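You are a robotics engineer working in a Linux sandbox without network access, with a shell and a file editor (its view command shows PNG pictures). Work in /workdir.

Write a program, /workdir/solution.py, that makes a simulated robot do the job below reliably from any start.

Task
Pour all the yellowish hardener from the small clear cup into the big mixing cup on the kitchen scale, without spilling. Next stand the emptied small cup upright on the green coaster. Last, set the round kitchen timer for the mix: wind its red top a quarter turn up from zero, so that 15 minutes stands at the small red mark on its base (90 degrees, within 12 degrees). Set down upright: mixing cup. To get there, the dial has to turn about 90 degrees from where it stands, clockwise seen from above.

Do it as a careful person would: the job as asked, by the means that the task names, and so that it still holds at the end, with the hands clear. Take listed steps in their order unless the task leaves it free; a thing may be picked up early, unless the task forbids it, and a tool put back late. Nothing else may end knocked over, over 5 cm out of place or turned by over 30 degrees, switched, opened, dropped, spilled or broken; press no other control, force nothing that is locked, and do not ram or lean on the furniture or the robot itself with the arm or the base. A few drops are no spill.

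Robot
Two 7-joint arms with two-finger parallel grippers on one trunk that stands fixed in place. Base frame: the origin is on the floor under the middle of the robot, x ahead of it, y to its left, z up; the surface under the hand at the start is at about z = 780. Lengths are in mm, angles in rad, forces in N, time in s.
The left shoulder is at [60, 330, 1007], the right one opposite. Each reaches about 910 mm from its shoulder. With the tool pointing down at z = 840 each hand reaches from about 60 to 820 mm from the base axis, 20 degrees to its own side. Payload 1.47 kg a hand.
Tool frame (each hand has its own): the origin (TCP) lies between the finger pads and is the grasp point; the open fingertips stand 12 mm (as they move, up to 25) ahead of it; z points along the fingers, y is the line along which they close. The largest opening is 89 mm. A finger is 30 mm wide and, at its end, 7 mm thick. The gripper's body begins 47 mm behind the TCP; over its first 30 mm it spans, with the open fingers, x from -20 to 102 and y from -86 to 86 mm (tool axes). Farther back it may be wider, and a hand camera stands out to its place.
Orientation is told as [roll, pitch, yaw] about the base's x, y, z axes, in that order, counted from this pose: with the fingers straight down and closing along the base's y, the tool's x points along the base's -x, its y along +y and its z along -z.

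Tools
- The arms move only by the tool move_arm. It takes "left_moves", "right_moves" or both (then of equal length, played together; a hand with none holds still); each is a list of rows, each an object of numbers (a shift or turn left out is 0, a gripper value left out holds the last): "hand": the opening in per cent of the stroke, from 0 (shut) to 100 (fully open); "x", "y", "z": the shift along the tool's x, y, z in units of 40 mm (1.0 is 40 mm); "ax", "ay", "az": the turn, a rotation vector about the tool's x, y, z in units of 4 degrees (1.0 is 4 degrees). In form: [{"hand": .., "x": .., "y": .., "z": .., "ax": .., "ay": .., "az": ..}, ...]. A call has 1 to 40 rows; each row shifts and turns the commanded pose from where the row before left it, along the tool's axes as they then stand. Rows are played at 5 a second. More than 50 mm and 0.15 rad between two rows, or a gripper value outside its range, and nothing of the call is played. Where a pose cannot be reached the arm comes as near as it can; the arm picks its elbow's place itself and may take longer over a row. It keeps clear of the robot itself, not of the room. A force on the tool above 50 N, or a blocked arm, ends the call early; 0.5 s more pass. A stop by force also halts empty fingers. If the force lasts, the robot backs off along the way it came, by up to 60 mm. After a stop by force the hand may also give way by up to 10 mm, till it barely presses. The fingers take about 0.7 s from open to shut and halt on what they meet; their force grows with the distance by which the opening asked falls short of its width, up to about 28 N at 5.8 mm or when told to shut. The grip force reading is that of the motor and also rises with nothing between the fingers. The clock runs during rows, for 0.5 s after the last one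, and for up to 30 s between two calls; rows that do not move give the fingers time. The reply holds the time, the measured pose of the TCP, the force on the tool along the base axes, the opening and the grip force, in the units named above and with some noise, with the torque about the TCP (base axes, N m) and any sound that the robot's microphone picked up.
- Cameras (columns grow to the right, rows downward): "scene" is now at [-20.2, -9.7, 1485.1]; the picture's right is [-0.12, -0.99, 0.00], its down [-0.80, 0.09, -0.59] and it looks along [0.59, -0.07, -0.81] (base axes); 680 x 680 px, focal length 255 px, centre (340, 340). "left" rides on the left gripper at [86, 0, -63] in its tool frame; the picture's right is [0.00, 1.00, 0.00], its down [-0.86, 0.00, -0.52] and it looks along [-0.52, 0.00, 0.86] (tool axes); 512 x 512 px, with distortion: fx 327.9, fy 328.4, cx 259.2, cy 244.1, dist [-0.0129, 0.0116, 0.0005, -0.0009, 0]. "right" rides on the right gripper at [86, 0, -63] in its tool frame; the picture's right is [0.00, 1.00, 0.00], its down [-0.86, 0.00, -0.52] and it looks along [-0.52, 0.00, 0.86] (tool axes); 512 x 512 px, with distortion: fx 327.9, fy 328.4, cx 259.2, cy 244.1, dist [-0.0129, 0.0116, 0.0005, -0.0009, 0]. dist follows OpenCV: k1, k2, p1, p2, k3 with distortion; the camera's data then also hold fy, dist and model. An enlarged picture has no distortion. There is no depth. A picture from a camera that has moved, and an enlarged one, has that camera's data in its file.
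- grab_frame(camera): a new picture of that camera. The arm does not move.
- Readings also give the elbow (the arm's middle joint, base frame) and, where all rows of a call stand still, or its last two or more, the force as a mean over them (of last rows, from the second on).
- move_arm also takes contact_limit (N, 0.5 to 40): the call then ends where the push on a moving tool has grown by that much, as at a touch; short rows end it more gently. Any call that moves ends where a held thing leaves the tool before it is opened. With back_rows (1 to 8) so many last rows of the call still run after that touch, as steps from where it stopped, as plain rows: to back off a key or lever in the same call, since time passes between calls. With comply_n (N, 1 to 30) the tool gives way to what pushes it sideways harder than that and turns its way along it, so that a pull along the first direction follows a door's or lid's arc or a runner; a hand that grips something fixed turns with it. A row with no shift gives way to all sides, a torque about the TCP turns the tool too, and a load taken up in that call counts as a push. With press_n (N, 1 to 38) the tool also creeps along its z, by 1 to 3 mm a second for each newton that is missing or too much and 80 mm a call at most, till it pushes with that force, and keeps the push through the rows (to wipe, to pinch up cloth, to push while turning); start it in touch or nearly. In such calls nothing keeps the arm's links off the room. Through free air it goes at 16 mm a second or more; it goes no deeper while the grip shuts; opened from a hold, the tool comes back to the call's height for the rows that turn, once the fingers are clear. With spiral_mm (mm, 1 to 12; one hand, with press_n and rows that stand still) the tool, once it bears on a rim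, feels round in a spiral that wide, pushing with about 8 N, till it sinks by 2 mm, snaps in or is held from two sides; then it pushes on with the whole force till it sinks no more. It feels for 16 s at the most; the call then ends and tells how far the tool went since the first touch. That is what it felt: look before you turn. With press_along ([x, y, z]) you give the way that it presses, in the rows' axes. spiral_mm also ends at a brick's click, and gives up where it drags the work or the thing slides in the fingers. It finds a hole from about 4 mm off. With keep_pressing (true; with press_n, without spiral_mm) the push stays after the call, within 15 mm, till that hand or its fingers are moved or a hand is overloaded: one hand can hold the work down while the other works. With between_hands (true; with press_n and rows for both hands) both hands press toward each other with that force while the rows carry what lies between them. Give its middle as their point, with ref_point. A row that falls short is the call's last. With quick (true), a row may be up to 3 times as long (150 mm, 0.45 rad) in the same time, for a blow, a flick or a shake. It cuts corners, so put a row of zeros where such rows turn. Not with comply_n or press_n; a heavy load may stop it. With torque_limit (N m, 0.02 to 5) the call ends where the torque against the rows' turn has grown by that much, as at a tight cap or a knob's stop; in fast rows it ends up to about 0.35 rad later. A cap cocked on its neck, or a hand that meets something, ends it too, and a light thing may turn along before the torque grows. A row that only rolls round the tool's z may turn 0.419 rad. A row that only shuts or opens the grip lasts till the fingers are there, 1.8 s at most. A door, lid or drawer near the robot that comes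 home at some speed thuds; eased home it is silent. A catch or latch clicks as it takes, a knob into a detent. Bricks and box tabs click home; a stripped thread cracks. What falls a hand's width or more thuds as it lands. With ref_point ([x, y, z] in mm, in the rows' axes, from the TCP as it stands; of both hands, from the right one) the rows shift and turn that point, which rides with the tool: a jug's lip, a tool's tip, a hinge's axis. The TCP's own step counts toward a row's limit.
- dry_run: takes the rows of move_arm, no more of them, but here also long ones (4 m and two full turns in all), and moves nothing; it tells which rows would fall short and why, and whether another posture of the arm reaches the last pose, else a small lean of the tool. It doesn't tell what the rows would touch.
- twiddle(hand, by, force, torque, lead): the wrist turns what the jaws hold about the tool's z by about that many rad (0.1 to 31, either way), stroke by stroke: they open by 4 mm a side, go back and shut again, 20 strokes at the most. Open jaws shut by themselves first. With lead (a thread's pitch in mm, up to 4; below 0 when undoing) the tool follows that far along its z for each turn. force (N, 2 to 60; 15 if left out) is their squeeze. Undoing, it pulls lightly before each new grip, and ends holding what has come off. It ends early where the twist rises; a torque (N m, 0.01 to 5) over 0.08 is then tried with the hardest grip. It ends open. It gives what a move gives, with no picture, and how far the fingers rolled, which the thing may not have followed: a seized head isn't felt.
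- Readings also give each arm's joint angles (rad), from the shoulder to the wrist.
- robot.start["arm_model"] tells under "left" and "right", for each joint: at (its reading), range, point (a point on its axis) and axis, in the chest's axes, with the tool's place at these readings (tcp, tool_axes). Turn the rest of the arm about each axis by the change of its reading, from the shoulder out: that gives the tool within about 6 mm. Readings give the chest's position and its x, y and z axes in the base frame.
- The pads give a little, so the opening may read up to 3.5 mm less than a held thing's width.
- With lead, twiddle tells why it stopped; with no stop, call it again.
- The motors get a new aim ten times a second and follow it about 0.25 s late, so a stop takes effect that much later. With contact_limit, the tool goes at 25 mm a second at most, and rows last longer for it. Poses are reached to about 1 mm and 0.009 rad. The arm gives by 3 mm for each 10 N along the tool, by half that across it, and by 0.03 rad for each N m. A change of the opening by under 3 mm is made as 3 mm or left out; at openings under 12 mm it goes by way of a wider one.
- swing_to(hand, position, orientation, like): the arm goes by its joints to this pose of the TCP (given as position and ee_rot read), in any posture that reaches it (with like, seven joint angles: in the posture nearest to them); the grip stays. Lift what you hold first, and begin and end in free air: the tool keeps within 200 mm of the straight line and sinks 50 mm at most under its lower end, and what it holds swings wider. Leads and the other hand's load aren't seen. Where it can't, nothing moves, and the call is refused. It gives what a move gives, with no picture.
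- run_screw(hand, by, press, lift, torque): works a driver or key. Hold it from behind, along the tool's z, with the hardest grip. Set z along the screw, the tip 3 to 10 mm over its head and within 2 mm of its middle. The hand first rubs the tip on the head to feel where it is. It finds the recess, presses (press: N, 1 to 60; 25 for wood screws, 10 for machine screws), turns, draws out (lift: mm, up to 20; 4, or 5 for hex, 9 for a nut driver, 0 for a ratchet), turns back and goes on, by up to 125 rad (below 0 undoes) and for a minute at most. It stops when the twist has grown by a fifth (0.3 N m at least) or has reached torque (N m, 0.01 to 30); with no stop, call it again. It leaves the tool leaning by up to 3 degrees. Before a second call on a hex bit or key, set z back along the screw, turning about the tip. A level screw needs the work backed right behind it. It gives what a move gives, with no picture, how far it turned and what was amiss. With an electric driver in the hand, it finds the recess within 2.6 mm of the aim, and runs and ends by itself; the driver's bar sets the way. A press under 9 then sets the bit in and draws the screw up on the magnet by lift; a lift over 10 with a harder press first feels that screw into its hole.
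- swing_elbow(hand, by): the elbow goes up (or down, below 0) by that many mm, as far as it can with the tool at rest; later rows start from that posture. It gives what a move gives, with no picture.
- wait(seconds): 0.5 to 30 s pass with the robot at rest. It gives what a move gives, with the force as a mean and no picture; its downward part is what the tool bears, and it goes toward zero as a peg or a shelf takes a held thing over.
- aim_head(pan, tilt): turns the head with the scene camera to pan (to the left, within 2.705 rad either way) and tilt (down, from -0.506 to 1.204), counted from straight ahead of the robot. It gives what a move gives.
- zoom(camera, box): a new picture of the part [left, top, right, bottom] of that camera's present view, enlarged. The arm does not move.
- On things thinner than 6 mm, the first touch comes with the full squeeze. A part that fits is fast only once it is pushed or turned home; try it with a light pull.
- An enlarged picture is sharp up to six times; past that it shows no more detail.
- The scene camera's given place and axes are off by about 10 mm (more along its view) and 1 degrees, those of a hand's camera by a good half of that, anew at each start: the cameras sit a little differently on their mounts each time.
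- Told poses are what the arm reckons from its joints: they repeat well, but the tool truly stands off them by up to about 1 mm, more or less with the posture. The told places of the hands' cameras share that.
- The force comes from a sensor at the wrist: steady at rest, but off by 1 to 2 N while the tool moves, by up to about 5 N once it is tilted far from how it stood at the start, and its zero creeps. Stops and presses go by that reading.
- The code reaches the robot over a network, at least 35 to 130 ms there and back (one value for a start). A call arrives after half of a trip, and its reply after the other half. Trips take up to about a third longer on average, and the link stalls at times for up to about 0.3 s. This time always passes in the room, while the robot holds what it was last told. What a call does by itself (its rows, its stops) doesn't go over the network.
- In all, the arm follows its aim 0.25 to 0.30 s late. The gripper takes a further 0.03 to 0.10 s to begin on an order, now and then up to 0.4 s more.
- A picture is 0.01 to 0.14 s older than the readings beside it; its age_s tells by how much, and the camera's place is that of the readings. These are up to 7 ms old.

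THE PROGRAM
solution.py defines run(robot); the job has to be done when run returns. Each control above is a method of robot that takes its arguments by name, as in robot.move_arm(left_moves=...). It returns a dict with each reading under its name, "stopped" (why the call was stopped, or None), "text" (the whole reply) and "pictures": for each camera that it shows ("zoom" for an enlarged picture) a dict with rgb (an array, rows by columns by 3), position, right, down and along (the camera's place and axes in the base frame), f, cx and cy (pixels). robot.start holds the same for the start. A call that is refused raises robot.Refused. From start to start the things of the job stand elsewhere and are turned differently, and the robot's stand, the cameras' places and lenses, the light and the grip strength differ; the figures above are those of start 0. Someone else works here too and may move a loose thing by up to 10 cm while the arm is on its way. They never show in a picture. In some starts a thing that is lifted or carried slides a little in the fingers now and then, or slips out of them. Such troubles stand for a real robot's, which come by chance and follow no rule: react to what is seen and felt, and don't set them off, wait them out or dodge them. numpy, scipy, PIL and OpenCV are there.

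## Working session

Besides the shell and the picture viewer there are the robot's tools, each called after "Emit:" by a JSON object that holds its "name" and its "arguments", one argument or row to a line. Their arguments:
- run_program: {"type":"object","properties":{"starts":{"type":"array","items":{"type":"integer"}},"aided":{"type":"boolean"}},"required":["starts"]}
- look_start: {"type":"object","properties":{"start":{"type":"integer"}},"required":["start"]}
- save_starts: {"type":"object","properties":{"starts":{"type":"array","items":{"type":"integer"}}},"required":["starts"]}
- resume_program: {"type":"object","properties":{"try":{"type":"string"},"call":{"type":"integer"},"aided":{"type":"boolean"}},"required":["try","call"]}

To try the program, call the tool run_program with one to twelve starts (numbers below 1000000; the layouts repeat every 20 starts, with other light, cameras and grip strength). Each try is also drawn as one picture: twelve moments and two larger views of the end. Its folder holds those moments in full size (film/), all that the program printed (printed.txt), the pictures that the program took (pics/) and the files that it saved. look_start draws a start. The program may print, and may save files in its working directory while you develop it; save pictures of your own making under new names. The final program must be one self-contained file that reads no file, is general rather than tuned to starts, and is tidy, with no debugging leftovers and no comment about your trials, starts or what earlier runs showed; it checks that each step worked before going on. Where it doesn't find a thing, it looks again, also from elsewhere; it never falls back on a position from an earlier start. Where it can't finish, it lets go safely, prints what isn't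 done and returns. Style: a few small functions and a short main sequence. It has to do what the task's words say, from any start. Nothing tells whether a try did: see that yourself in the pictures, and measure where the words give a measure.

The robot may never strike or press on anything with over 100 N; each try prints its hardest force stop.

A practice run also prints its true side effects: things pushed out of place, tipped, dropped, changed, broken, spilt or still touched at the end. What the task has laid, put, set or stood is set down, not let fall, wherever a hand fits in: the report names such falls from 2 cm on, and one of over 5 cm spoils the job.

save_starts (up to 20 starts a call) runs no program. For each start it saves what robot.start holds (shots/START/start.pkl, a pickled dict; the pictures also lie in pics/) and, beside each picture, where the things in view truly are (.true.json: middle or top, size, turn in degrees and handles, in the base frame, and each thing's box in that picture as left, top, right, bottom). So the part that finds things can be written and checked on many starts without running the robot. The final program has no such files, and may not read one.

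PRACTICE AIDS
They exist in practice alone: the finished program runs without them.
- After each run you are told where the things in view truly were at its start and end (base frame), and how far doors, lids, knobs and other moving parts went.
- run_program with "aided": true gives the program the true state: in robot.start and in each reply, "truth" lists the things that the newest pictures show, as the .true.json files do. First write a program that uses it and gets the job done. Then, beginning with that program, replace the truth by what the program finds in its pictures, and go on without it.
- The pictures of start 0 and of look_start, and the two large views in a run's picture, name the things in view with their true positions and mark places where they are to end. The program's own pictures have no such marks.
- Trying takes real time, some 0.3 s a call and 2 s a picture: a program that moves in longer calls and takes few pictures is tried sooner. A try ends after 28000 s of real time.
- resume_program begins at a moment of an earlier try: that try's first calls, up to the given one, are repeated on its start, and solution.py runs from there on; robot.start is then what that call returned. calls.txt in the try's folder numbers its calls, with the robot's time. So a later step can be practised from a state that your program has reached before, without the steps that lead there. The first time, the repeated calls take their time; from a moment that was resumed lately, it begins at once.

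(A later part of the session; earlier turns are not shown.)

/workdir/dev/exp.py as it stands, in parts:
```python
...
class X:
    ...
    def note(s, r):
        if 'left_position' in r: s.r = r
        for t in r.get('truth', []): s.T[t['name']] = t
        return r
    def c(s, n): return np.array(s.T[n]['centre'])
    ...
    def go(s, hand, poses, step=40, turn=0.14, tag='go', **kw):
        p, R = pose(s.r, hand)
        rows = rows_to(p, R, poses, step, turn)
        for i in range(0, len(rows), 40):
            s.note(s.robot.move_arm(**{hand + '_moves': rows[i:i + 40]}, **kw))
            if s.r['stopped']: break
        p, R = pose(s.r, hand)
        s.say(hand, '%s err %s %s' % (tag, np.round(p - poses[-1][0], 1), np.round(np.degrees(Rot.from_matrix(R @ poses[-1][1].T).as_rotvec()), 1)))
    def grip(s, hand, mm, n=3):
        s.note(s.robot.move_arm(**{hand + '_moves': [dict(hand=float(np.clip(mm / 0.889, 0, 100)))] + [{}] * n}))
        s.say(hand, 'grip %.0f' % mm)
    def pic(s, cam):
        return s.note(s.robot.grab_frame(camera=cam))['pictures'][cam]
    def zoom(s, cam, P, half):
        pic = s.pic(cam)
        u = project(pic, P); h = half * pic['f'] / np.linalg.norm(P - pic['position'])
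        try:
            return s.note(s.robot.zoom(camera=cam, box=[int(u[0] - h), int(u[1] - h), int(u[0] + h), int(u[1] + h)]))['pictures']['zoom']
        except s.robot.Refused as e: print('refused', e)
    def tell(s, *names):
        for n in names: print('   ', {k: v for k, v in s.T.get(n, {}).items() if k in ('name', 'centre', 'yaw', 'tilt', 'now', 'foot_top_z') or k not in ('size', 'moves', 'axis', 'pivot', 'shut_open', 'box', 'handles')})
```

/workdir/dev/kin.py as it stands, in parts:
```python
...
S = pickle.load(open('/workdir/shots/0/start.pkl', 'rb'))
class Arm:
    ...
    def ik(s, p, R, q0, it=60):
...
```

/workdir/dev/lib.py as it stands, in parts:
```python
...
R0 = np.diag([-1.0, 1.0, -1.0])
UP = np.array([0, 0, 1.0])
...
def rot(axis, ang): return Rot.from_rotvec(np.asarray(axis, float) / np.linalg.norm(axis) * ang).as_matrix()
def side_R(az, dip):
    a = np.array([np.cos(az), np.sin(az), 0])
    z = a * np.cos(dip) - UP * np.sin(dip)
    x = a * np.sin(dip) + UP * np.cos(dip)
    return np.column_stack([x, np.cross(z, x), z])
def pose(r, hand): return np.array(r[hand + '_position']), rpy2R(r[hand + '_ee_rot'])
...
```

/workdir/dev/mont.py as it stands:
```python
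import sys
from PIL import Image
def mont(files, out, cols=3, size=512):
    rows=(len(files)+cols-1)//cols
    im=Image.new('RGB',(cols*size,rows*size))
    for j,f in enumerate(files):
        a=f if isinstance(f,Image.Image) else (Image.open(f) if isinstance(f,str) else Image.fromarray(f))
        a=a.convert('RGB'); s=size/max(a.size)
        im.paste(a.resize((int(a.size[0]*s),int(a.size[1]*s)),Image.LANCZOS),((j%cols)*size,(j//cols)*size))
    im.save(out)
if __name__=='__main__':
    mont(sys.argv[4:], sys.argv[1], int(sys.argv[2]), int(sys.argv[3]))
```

Emit:
{"name": "run_program", "arguments": {
  "starts": [8],
  "aided": true
}}

```text
start 8: the program ran to its end; ended at 18 s after 13 calls; force stops 0; side effects: none; picture: runs/004_start8/film.png
truly, at the start (base frame, mm): small mixing cup middle [394.0, 91.0, 825.0], turned 2.0 degrees; mixing cup middle [849.0, 135.0, 882.0], turned 75.0 degrees; resin coaster middle [288.0, -52.0, 784.0], turned 90.0 degrees; dial middle [438.0, -171.0, 828.0], turned to 0.0 degrees (shut 0.0, open 355.0); kitchen timer middle [438.0, -171.0, 797.0], turned -45.0 degrees
truly, at the end (base frame, mm): small mixing cup middle [394.0, 91.0, 825.0], turned 2.0 degrees; mixing cup middle [849.0, 135.0, 882.0], turned 75.0 degrees; resin coaster middle [288.0, -52.0, 784.0], turned 90.0 degrees; dial middle [439.0, -171.0, 828.0], turned to 88.7 degrees (shut 0.0, open 355.0); kitchen timer middle [439.0, -171.0, 797.0], turned -46.0 degrees; glove box middle [647.0, -156.0, 812.0], turned -98.0 degrees; tare key middle [786.0, 76.0, 801.0], slid to -0.0 (shut 0.0, open 2.0)
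truly, parts that move: dial turns from 0 (shut) to 355 (open) degrees: 0 at the start, 0 to 89.1 on the way, 88.7 at the end; tare key slides from 0 (shut) to 2 (open) mm: -0 at the start, -0 to -0 on the way, -0 at the end
r', 'centre': [438.0, -171.0, 797.0], 'yaw': -45.0, 'tilt': 0, 'foot_top_z': [780.0, 814.0]}
go err [-0.2 -0.3  0.1] [ 0.   0.1 -0.1] t 4.6 p [437.8, -171.3, 840.1] w 88.7 g 0.1 F [-0.1, -0.1, 0.1] M [0.01, -0.02, 0.0] stop None q [1.054, 0.01, -0.656, 2.436, 0.009, 0.698, -2.751] []
grip 66 t 6.2 p [438.1, -171.4, 840.4] w 66.1 g 0.1 F [-0.3, 0.3, 0.1] M [-0.04, -0.05, 0.01] stop None q [1.054, 0.007, -0.656, 2.438, 0.003, 0.693, -2.745] []
grip 0 t 7.9 p [437.9, -171.6, 840.6] w 61.2 g 25.8 F [0.0, -0.2, 0.4] M [0.04, -0.01, 0.01] stop None q [1.054, 0.005, -0.656, 2.44, 0.002, 0.695, -2.744] []
press t 9.5 p [438.7, -171.2, 840.5] w 61.2 g 26.0 F [-2.1, -2.5, 8.8] M [-0.05, 0.09, 0.0] stop None q [1.052, 0.009, -0.654, 2.436, 0.003, 0.695, -2.745] []
turn t 14.3 p [439.0, -170.9, 840.4] w 61.2 g 26.0 F [-2.0, -1.7, 10.2] M [-0.05, 0.15, 0.03] stop None q [1.014, 0.014, -0.616, 2.431, 0.01, 0.7, -1.18] []
t: 14.3
left_position: [363.6, 144.4, 1213.5]
left_ee_rot: [0.0, 0.0, 0.0]
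left_ft_force: [0.0, 0.0, 0.0]
left_mean force: [-0.14, -0.05, 0.01]
left_moment: [0.0, 0.0, 0.01]
left_width: 88.7
left_grasp_force: 0.1
left_joint angles: [0.806, -0.298, -0.192, 1.618, -0.058, 1.815, -2.534]
left_elbow: [42.0, 363.0, 1301.9]
right_position: [439.0, -170.9, 840.4]
right_ee_rot: [0.0, -0.002, -1.573]
right_ft_force: [-2.0, -1.7, 10.2]
right_mean force: [-1.83, -1.72, 9.77]
right_moment: [-0.05, 0.15, 0.03]
right_width: 61.2
right_grasp_force: 26.0
right_joint angles: [1.014, 0.014, -0.616, 2.431, 0.01, 0.7, -1.18]
right_elbow: [110.1, -306.0, 1298.9]
right joints allow a turn about the tool's z of: [4.189, -1.745]
chest position: [-0.2, 0.1, 1007.0]
chest axes: [[1.0, 0.0, 0.0002], [0.0, 1.0, 0.0], [-0.0002, 0.0, 1.0]]
head pan, tilt: [-0.185, 0.792]
    {'name': 'dial', 'centre': [439.0, -171.0, 828.0], 'now': 89.1}
    {'name': 'kitchen timer', 'centre': [439.0, -171.0, 797.0], 'yaw': -46.0, 'tilt': 0, 'foot_top_z': [780.0, 814.0]}
grip 89 t 16.7 p [438.9, -170.9, 840.4] w 88.4 g 0.0 F [0.1, 0.0, -0.2] M [0.0, 0.01, 0.0] stop None q [1.012, 0.012, -0.614, 2.433, 0.009, 0.7, -1.178] []
go err [-1.4 -0.5 -5.3] [ 0.3 -0.4  0.2] t 17.5 p [437.5, -171.4, 875.1] w 88.4 g 0.1 F [-0.3, -0.1, 0.3] M [0.02, -0.05, 0.01] stop None q [1.002, -0.089, -0.602, 2.41, -0.07, 0.799, -1.121] []
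    {'name': 'dial', 'centre': [439.0, -171.0, 828.0], 'now': 88.7}
    {'name': 'kitchen timer', 'centre': [439.0, -171.0, 797.0], 'yaw': -46.0, 'tilt': 0, 'foot_top_z': [780.0, 814.0]}
```

```bash
cd /workdir; cat > dev/t3.py <<'EOF'
DIP = np.radians(30); SH = np.array([60, 330.])
def run(robot):
    x = X(robot); h = 'left'
    x.pic('scene')
    x.go('right', [(np.array([350, -330, 1150.]), R0)])
    x.pic('scene')
    cup, big, co = x.c('small mixing cup'), x.c('mixing cup'), x.c('resin coaster')
    x.go(h, [(np.array([450, 200, 1100.]), rot(UP, 1.57) @ R0), (np.array([480, 200, 1100.]), rot(UP, 2.6) @ R0), (np.array([560, 150, 1000.]), side_R(-0.7, 0.7))])
    az = np.arctan2(*(cup[:2] - SH)[::-1]) - 0.3
    R = side_R(az, DIP); a = np.array([np.cos(az), np.sin(az), 0])
    ct = np.array([0, 0, 10]) + 34 * R.T @ UP
    rim = np.array([cup[0], cup[1], 870]); pg = rim - R @ ct
    x.go(h, [(pg - 70 * a + 100 * UP, R), (pg - 70 * a + 20 * UP, R)])
    x.pic(h); x.tell('small mixing cup')
    cup = x.c('small mixing cup'); rim = np.array([cup[0], cup[1], 870]); pg = rim - R @ ct
    x.go(h, [(pg - 50 * a, R), (pg, R)], step=12)
    x.pic(h); x.tell('small mixing cup')
    for w in (78, 74, 70, 66, 62):
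        x.grip(h, w)
    x.pic(h); x.tell('small mixing cup'); x.zoom('scene', cup, 130)
    x.go(h, [(pg + 30 * UP, R)], step=8)
    x.note(robot.wait(seconds=0.6)); print(x.r['left_mean force'])
    x.pic(h); x.tell('small mixing cup')
    x.go(h, [(pg + 250 * UP, R)], step=25)
    azb = np.arctan2(*(big[:2] - SH)[::-1]); Rb = side_R(azb, DIP); ab = np.array([np.cos(azb), np.sin(azb), 0])
    d = np.cross(ab, UP)
    lip_t = ct + 39 * Rb.T @ d
    def at(deg, hgt):
        Q = rot(np.cross(UP, d), np.radians(deg)) @ Rb
        return np.array([big[0], big[1], 964 + hgt]) - 15 * d - Q @ lip_t, Q
    x.go(h, [at(0, 125)], step=25, turn=0.06)
    x.pic(h); x.tell('small mixing cup', 'mixing cup')
    x.go('right', [(np.array([500, -150, 1080.]), rot(UP, 0.7) @ rot([0, 1, 0], -0.7) @ R0)])
    for deg, hgt in [(20, 115), (40, 95), (50, 80), (60, 70), (70, 62), (80, 60), (90, 60), (105, 60), (120, 62)]:
        x.go(h, [at(deg, hgt)], step=10, turn=0.035, tag='tilt %d' % deg)
        x.pic(h); x.zoom('right', big + [0, 0, 70], 170)
        print(x.T['small mixing cup']['centre'], x.T['small mixing cup']['tilt'])
    for k in range(3):
        x.note(robot.wait(seconds=3)); x.pic(h); print(x.r['left_mean force'])
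    x.zoom('right', big + [0, 0, 70], 170)
    x.go(h, [at(90, 60), at(60, 70), at(30, 105), at(0, 125)], step=15, turn=0.08)
    x.pic(h); x.tell('small mixing cup', 'mixing cup')
    x.go('right', [(np.array([350, -330, 1150.]), R0)])
    az = np.arctan2(*(co[:2] - SH)[::-1]) - 0.5
    R = side_R(az, DIP); a = np.array([np.cos(az), np.sin(az), 0])
    pg = np.array([co[0], co[1], 879]) - R @ ct
    x.go(h, [(pg + 230 * UP, R), (pg + 20 * UP, R)], step=30, turn=0.1)
    x.pic(h); x.tell('small mixing cup', 'resin coaster')
    x.go(h, [(pg - 8 * UP, R)], step=3, contact_limit=3)
    x.pic(h); x.tell('small mixing cup', 'resin coaster')
    x.grip(h, 89)
    p, R = pose(x.r, h)
    x.go(h, [(p - 70 * a, R), (p - 70 * a + 120 * UP, R)], step=15)
    x.pic(h); x.tell('small mixing cup', 'resin coaster')
EOF
cat dev/lib.py dev/exp.py dev/t3.py > solution.py
```

```text
(no output)
```

Emit:
{"name": "run_program", "arguments": {
  "starts": [12],
  "aided": true
}}

```text
start 12: the program ran to its end; ended at 83 s after 77 calls; force stops 0; side effects: none; picture: runs/005_start12/film.png
truly, at the start (base frame, mm): small mixing cup middle [497.0, 18.0, 825.0], turned 122.0 degrees; mixing cup middle [849.0, 135.0, 882.0], turned 75.0 degrees; resin coaster middle [348.0, 23.0, 784.0], turned -144.0 degrees; dial middle [332.0, -226.0, 828.0], turned to 0.0 degrees (shut 0.0, open 355.0); kitchen timer middle [332.0, -226.0, 797.0], turned -50.0 degrees
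truly, at the end (base frame, mm): small mixing cup middle [348.0, 22.0, 834.0], turned 100.0 degrees; mixing cup middle [849.0, 135.0, 882.0], turned 75.0 degrees; resin coaster middle [348.0, 23.0, 784.0], turned -144.0 degrees; dial middle [332.0, -226.0, 828.0], turned to 0.0 degrees (shut 0.0, open 355.0); kitchen timer middle [332.0, -226.0, 797.0], turned -50.0 degrees; glove box middle [647.0, -156.0, 812.0], turned -98.0 degrees
truly, parts that move: dial turns from 0 (shut) to 355 (open) degrees: 0 at the start, 0 to 0 on the way, 0 at the end; power key slides from 0 (shut) to 2 (open) mm: -0 at the start, -0 to -0 on the way, -0 at the end; tare key slides from 0 (shut) to 2 (open) mm: -0 at the start, -0 to -0 on the way, -0 at the end
t 55.1 p [836.5, 198.7, 1055.9] w 70.9 g 24.3 F [-0.3, -0.5, -0.2] M [0.02, 0.02, 0.06] stop None q [3.067, -1.429, -1.536, 1.007, 0.26, -1.183, -3.079] []
[850.0, 210.0, 1052.0] 76
[-0.17, -0.47, 0.0]
[-0.14, -0.48, 0.01]
[-0.1, -0.45, 0.03]
go err [-16.9   9.1  -3. ] [ 74.4 -20.6  -1.5] t 67.5 p [836.6, 198.6, 1057.0] w 70.9 g 24.0 F [0.1, -0.4, 0.1] M [0.01, 0.05, 0.07] stop None q [3.068, -1.417, -1.564, 1.007, 0.272, -1.182, -3.081] []
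    {'name': 'small mixing cup', 'centre': [850.0, 210.0, 1054.0], 'yaw': 163.0, 'tilt': 77, 'foot_top_z': [1003.0, 1104.0]}
    {'name': 'mixing cup', 'centre': [849.0, 135.0, 882.0], 'yaw': 75.0, 'tilt': 0, 'foot_top_z': [800.0, 964.0]}
go err [0.  0.2 0. ] [ 0.1 -0.4  0.1] t 69.6 p [350.0, -329.8, 1150.0] w 88.8 g 0.0 F [-0.1, -0.5, 0.1] M [0.06, -0.01, -0.01] stop None q [1.086, -0.817, -0.578, 2.014, -0.428, 1.824, -2.595] []
go err [-0.7  2.3 -1.7] [-0.1 -0.4 -0.3] t 75.2 p [345.1, 33.7, 868.3] w 70.9 g 23.9 F [-0.1, -0.4, -0.6] M [0.0, -0.01, 0.02] stop None q [2.135, -1.63, -1.433, 2.834, 1.045, -0.789, -2.395] []
    {'name': 'small mixing cup', 'centre': [347.0, 24.0, 853.0], 'yaw': 100.0, 'tilt': 0, 'foot_top_z': [808.0, 899.0]}
    {'name': 'resin coaster', 'centre': [348.0, 23.0, 784.0], 'yaw': -144.0, 'tilt': 0, 'foot_top_z': [780.0, 789.0]}
go err [-0.   0.6  7. ] [-0.   0.1  0.3] t 77.6 p [345.8, 32.0, 849.0] w 70.9 g 23.7 F [-0.1, -0.2, 0.2] M [-0.02, -0.02, 0.02] stop stopped in row 9 (left hand): the force on the tool changed by as much as was asked; the commanded pose now lies on the row's line, as far along as the tool got q [2.138, -1.655, -1.518, 2.836, 0.951, -0.792, -2.375] []
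    {'name': 'small mixing cup', 'centre': [348.0, 22.0, 834.0], 'yaw': 100.0, 'tilt': 0, 'foot_top_z': [789.0, 879.0]}
    {'name': 'resin coaster', 'centre': [348.0, 23.0, 784.0], 'yaw': -144.0, 'tilt': 0, 'foot_top_z': [780.0, 789.0]}
grip 89 t 79.3 p [345.8, 32.0, 849.0] w 88.4 g 0.1 F [-0.3, -0.4, -0.2] M [-0.02, -0.03, 0.05] stop None q [2.138, -1.655, -1.518, 2.836, 0.951, -0.792, -2.375] []
go err [-0.  -1.   0.2] [ 0.  -0.1 -0. ] t 82.5 p [328.2, 98.8, 969.2] w 88.4 g 0.0 F [-0.1, -0.3, -0.6] M [-0.06, -0.02, 0.0] stop None q [1.861, -1.485, -0.956, 2.747, 1.876, -0.7, -2.793] []
    {'name': 'small mixing cup', 'centre': [348.0, 22.0, 834.0], 'yaw': 100.0, 'tilt': 0, 'foot_top_z': [789.0, 879.0]}
    {'name': 'resin coaster', 'centre': [348.0, 23.0, 784.0], 'yaw': -144.0, 'tilt': 0, 'foot_top_z': [780.0, 789.0]}
```

```bash
cd /workdir/runs/005_start12; grep -E "^(go|grip|tilt|\[|  )" printed.txt | sed -e 's/stop None//' -e 's/ M \[[^]]*\]//' -e "s/, 'foot.*//" | cut -c1-220| head -48; ls pics/*.png | xargs -n1 basename | tr '\n' ' '
```

```text
go err [-0.5  0.1 -0.1] [0.1 0.  0. ] t 1.7 p [349.5, -329.9, 1149.9] w 88.8 g 0.1 F [0.0, 0.3, 0.3]  q [1.033, -0.789, -0.564, 2.012, -0.4, 1.812, -2.628] []
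go err [-0.4 -0.1  1.2] [ 0.1  0.1 -0.3] t 7.8 p [559.6, 149.9, 1001.2] w 88.8 g 0.2 F [-0.3, -0.6, 0.3]  q [1.227, -0.246, -0.82, 2.424, 1.004, 0.112, -1.323] []
go err [ 1.8 -0.3  0.3] [-0.1 -0.2  0.3] t 10.4 p [451.1, 80.3, 861.3] w 88.8 g 0.0 F [-0.5, -0.2, 0.2]  q [2.147, -1.312, -1.635, 2.796, 0.496, -0.841, -1.681] []
    {'name': 'small mixing cup', 'centre': [497.0, 18.0, 825.0], 'yaw': 122.0, 'tilt': 0
go err [-0.3 -0.4 -2.1] [-0.  -0.1 -0.1] t 13.5 p [491.5, 24.5, 838.9] w 88.8 g 0.0 F [-0.2, -0.4, 0.0]  q [2.405, -1.365, -1.731, 2.564, 0.449, -0.86, -1.679] []
    {'name': 'small mixing cup', 'centre': [497.0, 18.0, 825.0], 'yaw': 122.0, 'tilt': 0
grip 78 t 15.2 p [491.6, 24.5, 838.9] w 78.0 g 0.1 F [-0.1, -0.6, 0.1]  q [2.405, -1.365, -1.731, 2.564, 0.449, -0.86, -1.679] []
grip 74 t 16.6 p [491.5, 24.5, 839.0] w 74.8 g 2.7 F [0.0, -0.3, 0.7]  q [2.405, -1.365, -1.731, 2.566, 0.449, -0.86, -1.679] []
grip 70 t 18.2 p [491.4, 24.6, 839.3] w 73.2 g 9.7 F [0.0, -0.5, 0.2]  q [2.403, -1.367, -1.73, 2.566, 0.449, -0.859, -1.677] []
grip 66 t 19.8 p [491.2, 24.9, 840.0] w 72.0 g 17.9 F [-0.1, -0.5, 0.4]  q [2.402, -1.36, -1.726, 2.564, 0.461, -0.852, -1.676] []
grip 62 t 21.2 p [491.1, 25.0, 840.1] w 70.9 g 24.8 F [-0.4, -0.1, 0.9]  q [2.402, -1.36, -1.726, 2.566, 0.459, -0.853, -1.676] []
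    {'name': 'small mixing cup', 'centre': [497.0, 17.0, 825.0], 'yaw': 123.0, 'tilt': 0
go err [-0.2 -0.4 -0.7] [ 0.4 -0.2 -0.1] t 22.9 p [491.6, 24.5, 870.3] w 70.9 g 24.9 F [-0.3, -0.3, -1.2]  q [2.386, -1.281, -1.639, 2.569, 0.567, -0.833, -1.677] []
[-0.22, -0.38, -1.0]
    {'name': 'small mixing cup', 'centre': [498.0, 16.0, 855.0], 'yaw': 123.0, 'tilt': 0
go err [-0.1  1.1  0.4] [-0.2  0.   0.1] t 26.8 p [491.7, 26.0, 1091.4] w 70.9 g 25.0 F [0.0, -0.5, -0.8]  q [2.124, -0.773, -1.056, 2.149, 1.815, -0.552, -2.349] []
go err [-29.1 -11.    1.6] [-0.2 -0.2 -2.9] t 30.6 p [824.4, 178.5, 1061.6] w 70.9 g 24.1 F [-0.2, -0.6, -0.6]  q [3.063, -1.162, -1.62, 0.545, 1.6, -0.864, -2.885] []
    {'name': 'small mixing cup', 'centre': [834.0, 175.0, 1047.0], 'yaw': 158.0, 'tilt': 0
    {'name': 'mixing cup', 'centre': [849.0, 135.0, 882.0], 'yaw': 75.0, 'tilt': 0
go err [ 0.3 -0.5 -0.1] [-0.1  0.4 -0. ] t 32.8 p [500.3, -150.5, 1079.9] w 88.8 g 0.0 F [-1.1, 0.6, 0.5]  q [1.466, -0.843, -0.956, 2.375, -0.817, 0.707, -2.909] []
tilt 20 err [-29.6 -17.4  -4.2] [-17.3   4.5  -2.6] t 33.8 p [825.8, 179.4, 1060.9] w 70.9 g 24.2 F [-0.1, -0.5, -0.5]  q [3.075, -1.169, -1.607, 0.548, 1.536, -0.876, -2.875] []
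[836.0, 177.0, 1046.0] 2
tilt 40 err [-26.5 -15.6  -0.9] [-30.9   7.8  -2.3] t 35.4 p [829.3, 183.1, 1061.0] w 70.9 g 24.7 F [0.0, -0.3, -0.5]  q [3.07, -1.157, -1.658, 0.611, 1.464, -0.873, -2.838] []
[839.0, 182.0, 1047.0] 8
tilt 50 err [-15.6   2.6  -3.4] [-12.1   1.8  -1.2] t 40.7 p [839.9, 200.1, 1051.8] w 70.9 g 24.1 F [0.0, -0.5, -0.6]  q [3.06, -1.218, -1.691, 0.864, 0.92, -0.993, -2.752] []
[852.0, 206.0, 1040.0] 38
tilt 60 err [-14.7   6.2  -2.3] [-11.9   1.9  -1.6] t 44.0 p [840.2, 201.2, 1051.0] w 70.9 g 23.9 F [-0.2, -0.8, -0.5]  q [3.061, -1.274, -1.642, 0.909, 0.733, -1.054, -2.819] []
[853.0, 210.0, 1041.0] 48
tilt 70 err [-13.6  10.9  -1.9] [-13.4   1.9  -1.8] t 47.1 p [840.3, 201.9, 1050.8] w 70.9 g 24.5 F [-0.3, -0.6, -0.7]  q [3.06, -1.3, -1.66, 0.956, 0.607, -1.093, -2.845] []
[853.0, 211.0, 1043.0] 57
tilt 80 err [-13.2  16.7  -5.4] [-15.    2.6  -2.2] t 50.5 p [839.5, 202.6, 1052.0] w 70.9 g 23.8 F [-0.1, -0.8, -0.6]  q [3.058, -1.347, -1.625, 0.984, 0.469, -1.133, -2.927] []
[853.0, 213.0, 1046.0] 65
tilt 90 err [-13.3  23.  -10.2] [-21.1   4.5  -2.3] t 52.2 p [837.8, 202.8, 1052.8] w 70.9 g 24.5 F [0.0, -0.8, -0.6]  q [3.06, -1.431, -1.47, 0.99, 0.318, -1.175, -3.054] []
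[851.0, 213.0, 1048.0] 69
tilt 105 err [-10.7  32.4 -14.7] [-32.    7.5  -2.4] t 53.7 p [837.8, 201.4, 1054.5] w 70.9 g 24.4 F [0.0, -0.4, -0.2]  q [3.063, -1.429, -1.501, 0.997, 0.29, -1.176, -3.065] []
[851.0, 212.0, 1050.0] 72
tilt 120 err [ -9.   41.6 -18.4] [-42.6  10.5  -2.5] t 55.1 p [836.5, 198.7, 1055.9] w 70.9 g 24.3 F [-0.3, -0.5, -0.2]  q [3.067, -1.429, -1.536, 1.007, 0.26, -1.183, -3.079] []
[850.0, 210.0, 1052.0] 76
[-0.17, -0.47, 0.0]
[-0.14, -0.48, 0.01]
[-0.1, -0.45, 0.03]
go err [-16.9   9.1  -3. ] [ 74.4 -20.6  -1.5] t 67.5 p [836.6, 198.6, 1057.0] w 70.9 g 24.0 F [0.1, -0.4, 0.1]  q [3.068, -1.417, -1.564, 1.007, 0.272, -1.182, -3.081] []
    {'name': 'small mixing cup', 'centre': [850.0, 210.0, 1054.0], 'yaw': 163.0, 'tilt': 77
    {'name': 'mixing cup', 'centre': [849.0, 135.0, 882.0], 'yaw': 75.0, 'tilt': 0
go err [0.  0.2 0. ] [ 0.1 -0.4  0.1] t 69.6 p [350.0, -329.8, 1150.0] w 88.8 g 0.0 F [-0.1, -0.5, 0.1]  q [1.086, -0.817, -0.578, 2.014, -0.428, 1.824, -2.595] []
go err [-0.7  2.3 -1.7] [-0.1 -0.4 -0.3] t 75.2 p [345.1, 33.7, 868.3] w 70.9 g 23.9 F [-0.1, -0.4, -0.6]  q [2.135, -1.63, -1.433, 2.834, 1.045, -0.789, -2.395] []
    {'name': 'small mixing cup', 'centre': [347.0, 24.0, 853.0], 'yaw': 100.0, 'tilt': 0
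    {'name': 'resin coaster', 'centre': [348.0, 23.0, 784.0], 'yaw': -144.0, 'tilt': 0
000_left.png 000_right.png 000_scene.png 001_scene.png 003_scene.png 007_left.png 010_left.png 017_left.png 018_scene.png 019_zoom.png 022_left.png 026_left.png 030_left.png 031_right.png 032_zoom.png 034_left.png 035_right.png 036_zoom.png 039_left.png 040_right.png 041_zoom.png 043_left.png 044_right.png 045_zoom.png 048_left.png 049_right.png 050_zoom.png 052_left.png 053_right.png 054_zoom.png 057_left.png 058_right.png 059_zoom.png 061_left.png 062_right.png 063_zoom.png 065_left.png 066_right.png 067_zoom.png 070_left.png 072_left.png 075_left.png 076_right.png 077_zoom.png 079_left.png 083_left.png 085_left.png 089_left.png 
```

```bash
cd /workdir/runs/005_start12/pics; python3 /workdir/dev/mont.py /tmp/a.png 4 380 007_left.png 010_left.png 017_left.png 019_zoom.png 026_left.png 043_left.png 052_left.png 057_left.png 065_left.png 067_zoom.png 079_left.png 089_left.png
```

```text
(no output)
```

View /tmp/a.png

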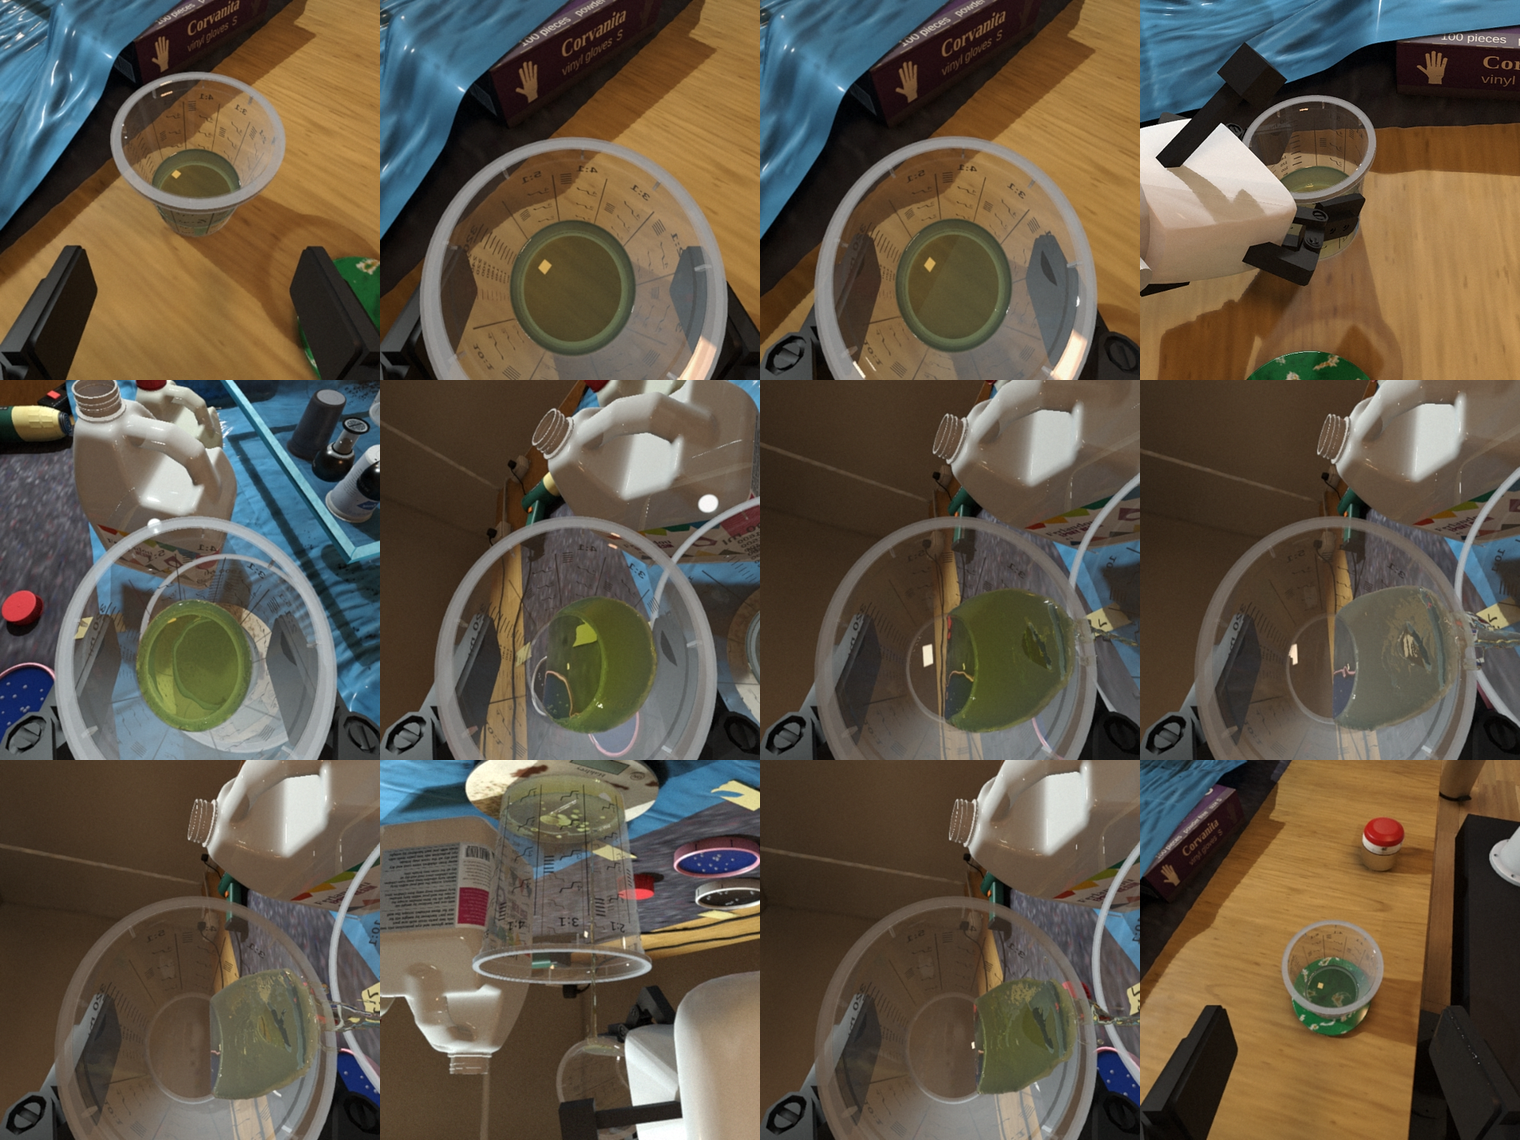

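```bash
cd /workdir; cat >> dev/kin.py <<'EOF'
EOF
cat > dev/sim.py <<'EOF'
import sys; sys.path.insert(0, '/workdir/dev')
from kin import *
def rodr(a, t):
    K = np.array([[0, -a[2], a[1]], [a[2], 0, -a[0]], [-a[1], a[0], 0]])
    return np.eye(3) + np.sin(t) * K + (1 - np.cos(t)) * K @ K
class Fast(Arm):
    def fk(s, q):
        R = np.eye(3); t = np.zeros(3); pts = np.zeros((7, 3)); axs = np.zeros((7, 3))
        for i in range(7):
            pts[i] = R @ s.pt[i] + t; axs[i] = R @ s.ax[i]
            R = R @ rodr(s.ax[i], q[i] - s.at[i]); t = pts[i] - R @ s.pt[i]
        return R @ s.tcp + t, R @ s.R, pts, axs
    def track(s, q, poses, step=25., turn=0.1, it=3):
        out = []; worst = 0
        pa, Ra, _, _ = s.fk(q)
        for p, R in poses:
            rv = Rot.from_matrix(R @ Ra.T).as_rotvec()
            n = max(1, int(np.ceil(max(np.linalg.norm(p - pa) / step, np.linalg.norm(rv) / turn))))
            for f in np.linspace(0, 1, n + 1)[1:]:
                q, e = s.ik(pa + f * (p - pa), Rot.from_rotvec(rv * f).as_matrix() @ Ra, q, it + 1)
                out.append(q); worst = max(worst, e)
            pa, Ra = p, R
        return np.array(out), worst
if __name__ == '__main__':
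    A = Fast('left')
    q = np.array(pickle.load(open('/workdir/shots/12/start.pkl', 'rb'))['left_joint angles'])
    Q, w = A.track(q, [(np.array([450, 200, 1100.]), rot(UP, 1.57) @ R0), (np.array([480, 200, 1100.]), rot(UP, 2.6) @ R0), (np.array([560, 150, 1000.]), side_R(-0.7, 0.7))])
    print(np.round(Q[-1], 2), w, 'real [1.227, -0.246, -0.82, 2.424, 1.004, 0.112, -1.323]')
    real = [[1.227, -0.246, -0.82, 2.424, 1.004, 0.112, -1.323], [2.147, -1.312, -1.635, 2.796, 0.496, -0.841, -1.681], [2.405, -1.365, -1.731, 2.564, 0.449, -0.86, -1.679], [2.386, -1.281, -1.639, 2.569, 0.567, -0.833, -1.677], [2.124, -0.773, -1.056, 2.149, 1.815, -0.552, -2.349], [3.063, -1.162, -1.62, 0.545, 1.6, -0.864, -2.885]]
    for a, b in zip(real, real[1:]):
        Q, w = A.track(np.array(a), [A.fk(b)[:2]]); print(np.round(Q[-1], 2), round(w, 3), 'real', b)
    q = np.array(S['left_joint angles'])
    for tgt, b in [((np.array([450, 200, 1100.]), rot(UP, 1.57) @ R0), [0.665, -0.232, -0.297, 1.892, -0.066, 1.475, -1.185]), ((np.array([450, 200, 1100.]), rot(UP, 2.8) @ R0), [0.518, -0.227, -0.169, 1.897, -0.04, 1.464, 0.014]), ((np.array([650, 180, 1050.]), side_R(-0.3, 0.3)), [0.995, 0.227, -0.904, 2.374, -0.379, -0.714, 0.408])]:
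        Q, w = A.track(q, [tgt]); print(np.round(Q[-1], 2), round(w, 3), 'real', b); q = np.array(b)
EOF
python3 dev/sim.py
```

```text
[ 1.2  -0.23 -0.79  2.42  1.06  0.12 -1.36] 9.606814475930134e-05 real [1.227, -0.246, -0.82, 2.424, 1.004, 0.112, -1.323]
[ 1.5  -0.03 -1.05  2.63  2.41  0.58 -2.77] 0.005 real [2.147, -1.312, -1.635, 2.796, 0.496, -0.841, -1.681]
[ 2.41 -1.36 -1.73  2.56  0.45 -0.86 -1.68] 0.0 real [2.405, -1.365, -1.731, 2.564, 0.449, -0.86, -1.679]
[ 2.39 -1.27 -1.64  2.57  0.56 -0.83 -1.67] 0.0 real [2.386, -1.281, -1.639, 2.569, 0.567, -0.833, -1.677]
[ 2.11 -0.75 -1.06  2.14  1.85 -0.53 -2.37] 0.0 real [2.124, -0.773, -1.056, 2.149, 1.815, -0.552, -2.349]
[ 3.05 -1.13 -1.74  0.58  1.71 -0.82 -2.87] 0.002 real [3.063, -1.162, -1.62, 0.545, 1.6, -0.864, -2.885]
[ 0.69 -0.24 -0.32  1.89 -0.07  1.47 -1.18] 0.0 real [0.665, -0.232, -0.297, 1.892, -0.066, 1.475, -1.185]
[ 0.54 -0.23 -0.19  1.89 -0.04  1.47  0.02] 0.0 real [0.518, -0.227, -0.169, 1.897, -0.04, 1.464, 0.014]
[ 1.    0.23 -0.91  2.37 -0.37 -0.71  0.4 ] 0.001 real [0.995, 0.227, -0.904, 2.374, -0.379, -0.714, 0.408]
```

```bash
cd /workdir; cat > dev/plan.py <<'EOF'
import sys; sys.path.insert(0, '/workdir/dev')
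from sim import *
A = Fast('left'); SH = np.array([60, 330, 1007.])
def swivel(q):
    _, _, pts, _ = A.fk(q); w = pts[5] - SH; w /= np.linalg.norm(w); e = pts[3] - SH
    up = UP - w * w[2]; up /= np.linalg.norm(up); left = np.cross(up, w)
    return np.arctan2(e @ left, e @ up)
def ik_sw(p, R, sw, q0):
    def res(q):
        P, Q, _, _ = A.fk(q)
        return np.r_[(P - p) / 300, Rot.from_matrix(Q @ R.T).as_rotvec(), 0.3 * (swivel(q) - sw)]
    r = least_squares(res, q0); return r.x, np.linalg.norm(r.fun)
def margin(Q): return np.minimum(Q - A.rng[:, 0], A.rng[:, 1] - Q).min(0)
def hz(az): return np.array([np.cos(az), np.sin(az), 0])
def pour_poses(big, dip, off, beta, top=120, back=0):
    az = np.arctan2(*(big[:2] - SH[:2])[::-1]); Rb = side_R(az + off, dip); d = hz(az + off - beta)
    ct = np.array([0, 0, 10]) + 34 * Rb.T @ UP; lip = ct + 39 * Rb.T @ d
    out = []
    for deg, hgt in [(0, 125), (20, 115), (40, 95), (50, 80), (60, 70), (70, 62), (90, 60), (105, 60), (top, 62)]:
        Q = rot(np.cross(UP, d), np.radians(deg)) @ Rb
        out.append((np.array([big[0], big[1], 964 + hgt]) - 10 * d - back * hz(az) - Q @ lip, Q))
    return out
if __name__ == '__main__':
    np.set_printoptions(precision=2, suppress=True, linewidth=200)
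    for big in [(849, 85), (799, 185)]:
      for off in (0, -15):
        for beta in (90, 75):
          for sw in (-30, 0, 30, 60):
            P = pour_poses(np.array(big), np.radians(30), np.radians(off), np.radians(beta))
            pre = (P[0][0] - 200 * hz(-0.25), P[0][1])
            q, e = ik_sw(*pre, np.radians(sw), np.array([0.3 - sw / 90, 0.4, sw / 60, 2.2, 0, -0.5, 0]))
            Q0, w0 = A.track(q, P[:1], it=5); Q, w = A.track(Q0[-1], P[1:], it=5)
            Q2, w2 = A.track(Q[-1], P[::-1][1:] + [pre], it=5)
            print(big, off, beta, sw, 'e %.3f' % max(w0, w, w2), 'm %.2f' % margin(np.vstack([Q0, Q, Q2])).min(), 'dq %.2f' % np.abs(np.diff(np.vstack([Q0, Q, Q2]), axis=0)).max(), Q[0], Q[-1], 'sw %.0f' % np.degrees(swivel(Q2[-1])))
EOF
python3 dev/plan.py
```

```text
(849, 85) 0 90 -30 e 0.174 m 0.00 dq 0.34 [ 0.49  1.15 -1.28  0.63 -1.6  -0.81  2.52] [ 0.58  1.82 -3.04  0.61 -1.63 -0.64  2.42] sw -37
(849, 85) 0 90 0 e 0.000 m 0.69 dq 0.15 [-0.16  0.77  0.53  1.25 -0.98  0.2   0.55] [ 0.56  0.78 -0.23  1.33 -2.36  0.89  0.59] sw 0
(849, 85) 0 90 30 e 4.805 m 0.00 dq 0.79 [ 0.09  1.21  1.39  0.4   1.59 -0.84 -2.92] [ 0.64  1.5  -0.78  0.43  1.62 -0.69 -2.85] sw -114
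(849, 85) 0 90 60 e 4.805 m 0.00 dq 0.79 [-0.02  1.17  1.37  0.63  1.54 -0.82 -2.75] [ 0.7   1.45 -0.83  0.61  1.54 -0.67 -2.69] sw -114
(849, 85) 0 75 -30 e 0.341 m 0.16 dq 0.57 [ 0.5   1.13 -1.3   0.64 -1.61 -0.83  2.53] [ 0.62  1.74 -2.89  0.64 -1.63 -1.04  2.12] sw -46
(849, 85) 0 75 0 e 0.000 m 0.93 dq 0.15 [-0.17  0.72  0.52  1.33 -0.94  0.2   0.54] [ 0.52  0.91 -0.02  1.03 -1.82  1.1  -0.13] sw -0
(849, 85) 0 75 30 e 0.631 m 0.12 dq 0.57 [-0.03  1.16  1.37  0.64  1.57 -0.85 -2.76] [ 0.58  1.22 -0.09  0.64  1.52 -1.08 -2.92] sw 35
(849, 85) 0 75 60 e 0.634 m 0.12 dq 0.57 [-0.02  1.16  1.38  0.63  1.56 -0.85 -2.76] [ 0.58  1.22 -0.09  0.63  1.52 -1.09 -2.92] sw 35
(849, 85) -15 90 -30 e 6.185 m 0.00 dq 1.75 [ 0.35  1.07 -0.86  0.69 -1.57 -0.81  2.02] [-3.05  2.06 -1.03 -0.05 -1.69 -0.48  3.05] sw 91
(849, 85) -15 90 0 e 6.175 m 0.00 dq 1.75 [ 0.35  1.08 -0.86  0.65 -1.64 -0.85  2.1 ] [-3.05  2.06 -1.02 -0.05 -1.68 -0.47  3.05] sw 91
(849, 85) -15 90 30 e 0.000 m 0.31 dq 0.33 [-0.33  0.97  0.9   1.15 -0.71  0.28 -0.13] [ 0.61  0.76 -0.4   1.37 -2.75  0.76  1.03] sw 29
(849, 85) -15 90 60 e 0.000 m 0.00 dq 0.17 [-0.45  1.25  1.4   1.09 -1.38  0.53  0.1 ] [-0.21  0.87  0.77  1.42 -3.05  0.9   0.45] sw 54
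(849, 85) -15 75 -30 e 4.678 m 0.00 dq 0.83 [ 0.24  1.18 -0.96  0.36 -1.63 -0.93  2.31] [ 0.59  1.6  -2.81  0.36 -1.7  -0.78  2.18] sw 91
(849, 85) -15 75 0 e 4.677 m 0.00 dq 0.83 [ 0.23  1.19 -0.92  0.3  -1.7  -0.93  2.35] [ 0.58  1.58 -2.84  0.3  -1.69 -0.79  2.22] sw 91
(849, 85) -15 75 30 e 0.000 m 0.96 dq 0.15 [-0.37  0.92  0.9   1.23 -0.68  0.27 -0.12] [ 0.46  0.75 -0.06  1.26 -2.07  0.82  0.11] sw 30
(849, 85) -15 75 60 e 3.985 m 0.00 dq 1.10 [ 0.01  1.29  1.87  0.32  1.61 -0.91 -3.05] [ 0.62  1.32 -0.32  0.47  1.63 -0.76 -3.05] sw -127
(799, 185) 0 90 -30 e 0.000 m 0.48 dq 0.23 [-2.54 -0.87  1.98  1.18 -1.59 -0.72  2.11] [-1.9  -1.4   1.54  1.57 -2.01  0.23  1.39] sw -20
(799, 185) 0 90 0 e 0.003 m 0.53 dq 0.28 [-0.43  0.53  0.57  1.61 -1.24  0.08  0.87] [ 0.19  0.52  0.17  1.75 -2.52  1.13  0.55] sw -1
(799, 185) 0 90 30 e 0.000 m 0.11 dq 0.26 [ 2.36 -0.78 -2.    1.58 -1.65  0.38  0.95] [ 2.94 -0.61 -2.5   1.78 -2.66  1.24  0.4 ] sw 19
(799, 185) 0 90 60 e 0.000 m 0.22 dq 0.22 [-0.42  1.    1.4   1.18  1.44 -0.82 -2.38] [ 0.1   1.06  0.54  1.3   0.45 -1.31 -2.83] sw 53
(799, 185) 0 75 -30 e 0.087 m 0.00 dq 0.23 [-2.51 -0.82  1.98  1.24 -1.64 -0.72  2.1 ] [-2.57 -1.72  0.21  0.6  -1.64 -1.11  2.1 ] sw -97
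(799, 185) 0 75 0 e 0.002 m 0.76 dq 0.21 [-0.46  0.48  0.59  1.67 -1.18  0.08  0.82] [ 0.22  0.63  0.3   1.51 -2.01  1.3   0.  ] sw -1
(799, 185) 0 75 30 e 0.337 m 0.00 dq 0.64 [ 3.05 -0.36 -3.05  1.83  0.36 -0.09 -0.45] [ 3.05 -0.73 -2.4   1.53 -2.22  1.47 -0.08] sw 37
(799, 185) 0 75 60 e 0.477 m 0.00 dq 0.54 [-0.46  0.98  1.42  1.24  1.46 -0.84 -2.36] [ 0.56  1.19 -0.15  0.7   1.51 -1.14 -3.05] sw 10
(799, 185) -15 90 -30 e 0.000 m 0.02 dq 0.45 [ 0.28  1.04 -1.1   0.76 -1.43 -0.98  2.02] [ 0.93  2.04 -2.09  1.81  0.06 -0.65  0.15] sw -14
(799, 185) -15 90 0 e 0.001 m 0.24 dq 0.46 [ 0.06  0.89 -0.32  0.71 -2.15 -0.74  2.14] [ 0.51  0.5  -0.33  1.78 -2.82  0.93  1.  ] sw 1
(799, 185) -15 90 30 e 0.000 m 0.70 dq 0.16 [-0.48  0.59  0.74  1.65  0.12  0.03 -0.67] [ 0.86  1.13 -0.97  1.65  0.49 -0.96 -1.52] sw 30
(799, 185) -15 90 60 e 0.000 m 0.01 dq 0.11 [-0.85  1.1   1.39  1.51 -1.46  0.43  0.34] [-0.54  0.69  0.92  1.81 -3.04  1.06  0.48] sw 55
(799, 185) -15 75 -30 e 0.000 m 0.44 dq 0.29 [ 0.35  0.99 -1.12  0.89 -1.43 -1.    1.96] [ 1.05  1.62 -1.97  1.22 -2.11 -0.4   1.67] sw -24
(799, 185) -15 75 0 e 0.000 m 0.02 dq 0.29 [ 0.06  0.81 -0.3   0.84 -2.16 -0.72  2.1 ] [ 1.05  1.49 -1.65  1.09 -3.03 -0.35  2.39] sw 0
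(799, 185) -15 75 30 e 0.000 m 0.59 dq 0.18 [-0.5   0.54  0.75  1.7   0.19  0.05 -0.72] [ 1.24  1.47 -1.7   1.74 -0.5  -0.14 -0.19] sw 30
(799, 185) -15 75 60 e 0.000 m 0.64 dq 0.11 [-0.9   1.07  1.41  1.57 -1.44  0.44  0.34] [-0.31  0.65  0.85  1.71 -2.41  1.21  0.02] sw 57
```

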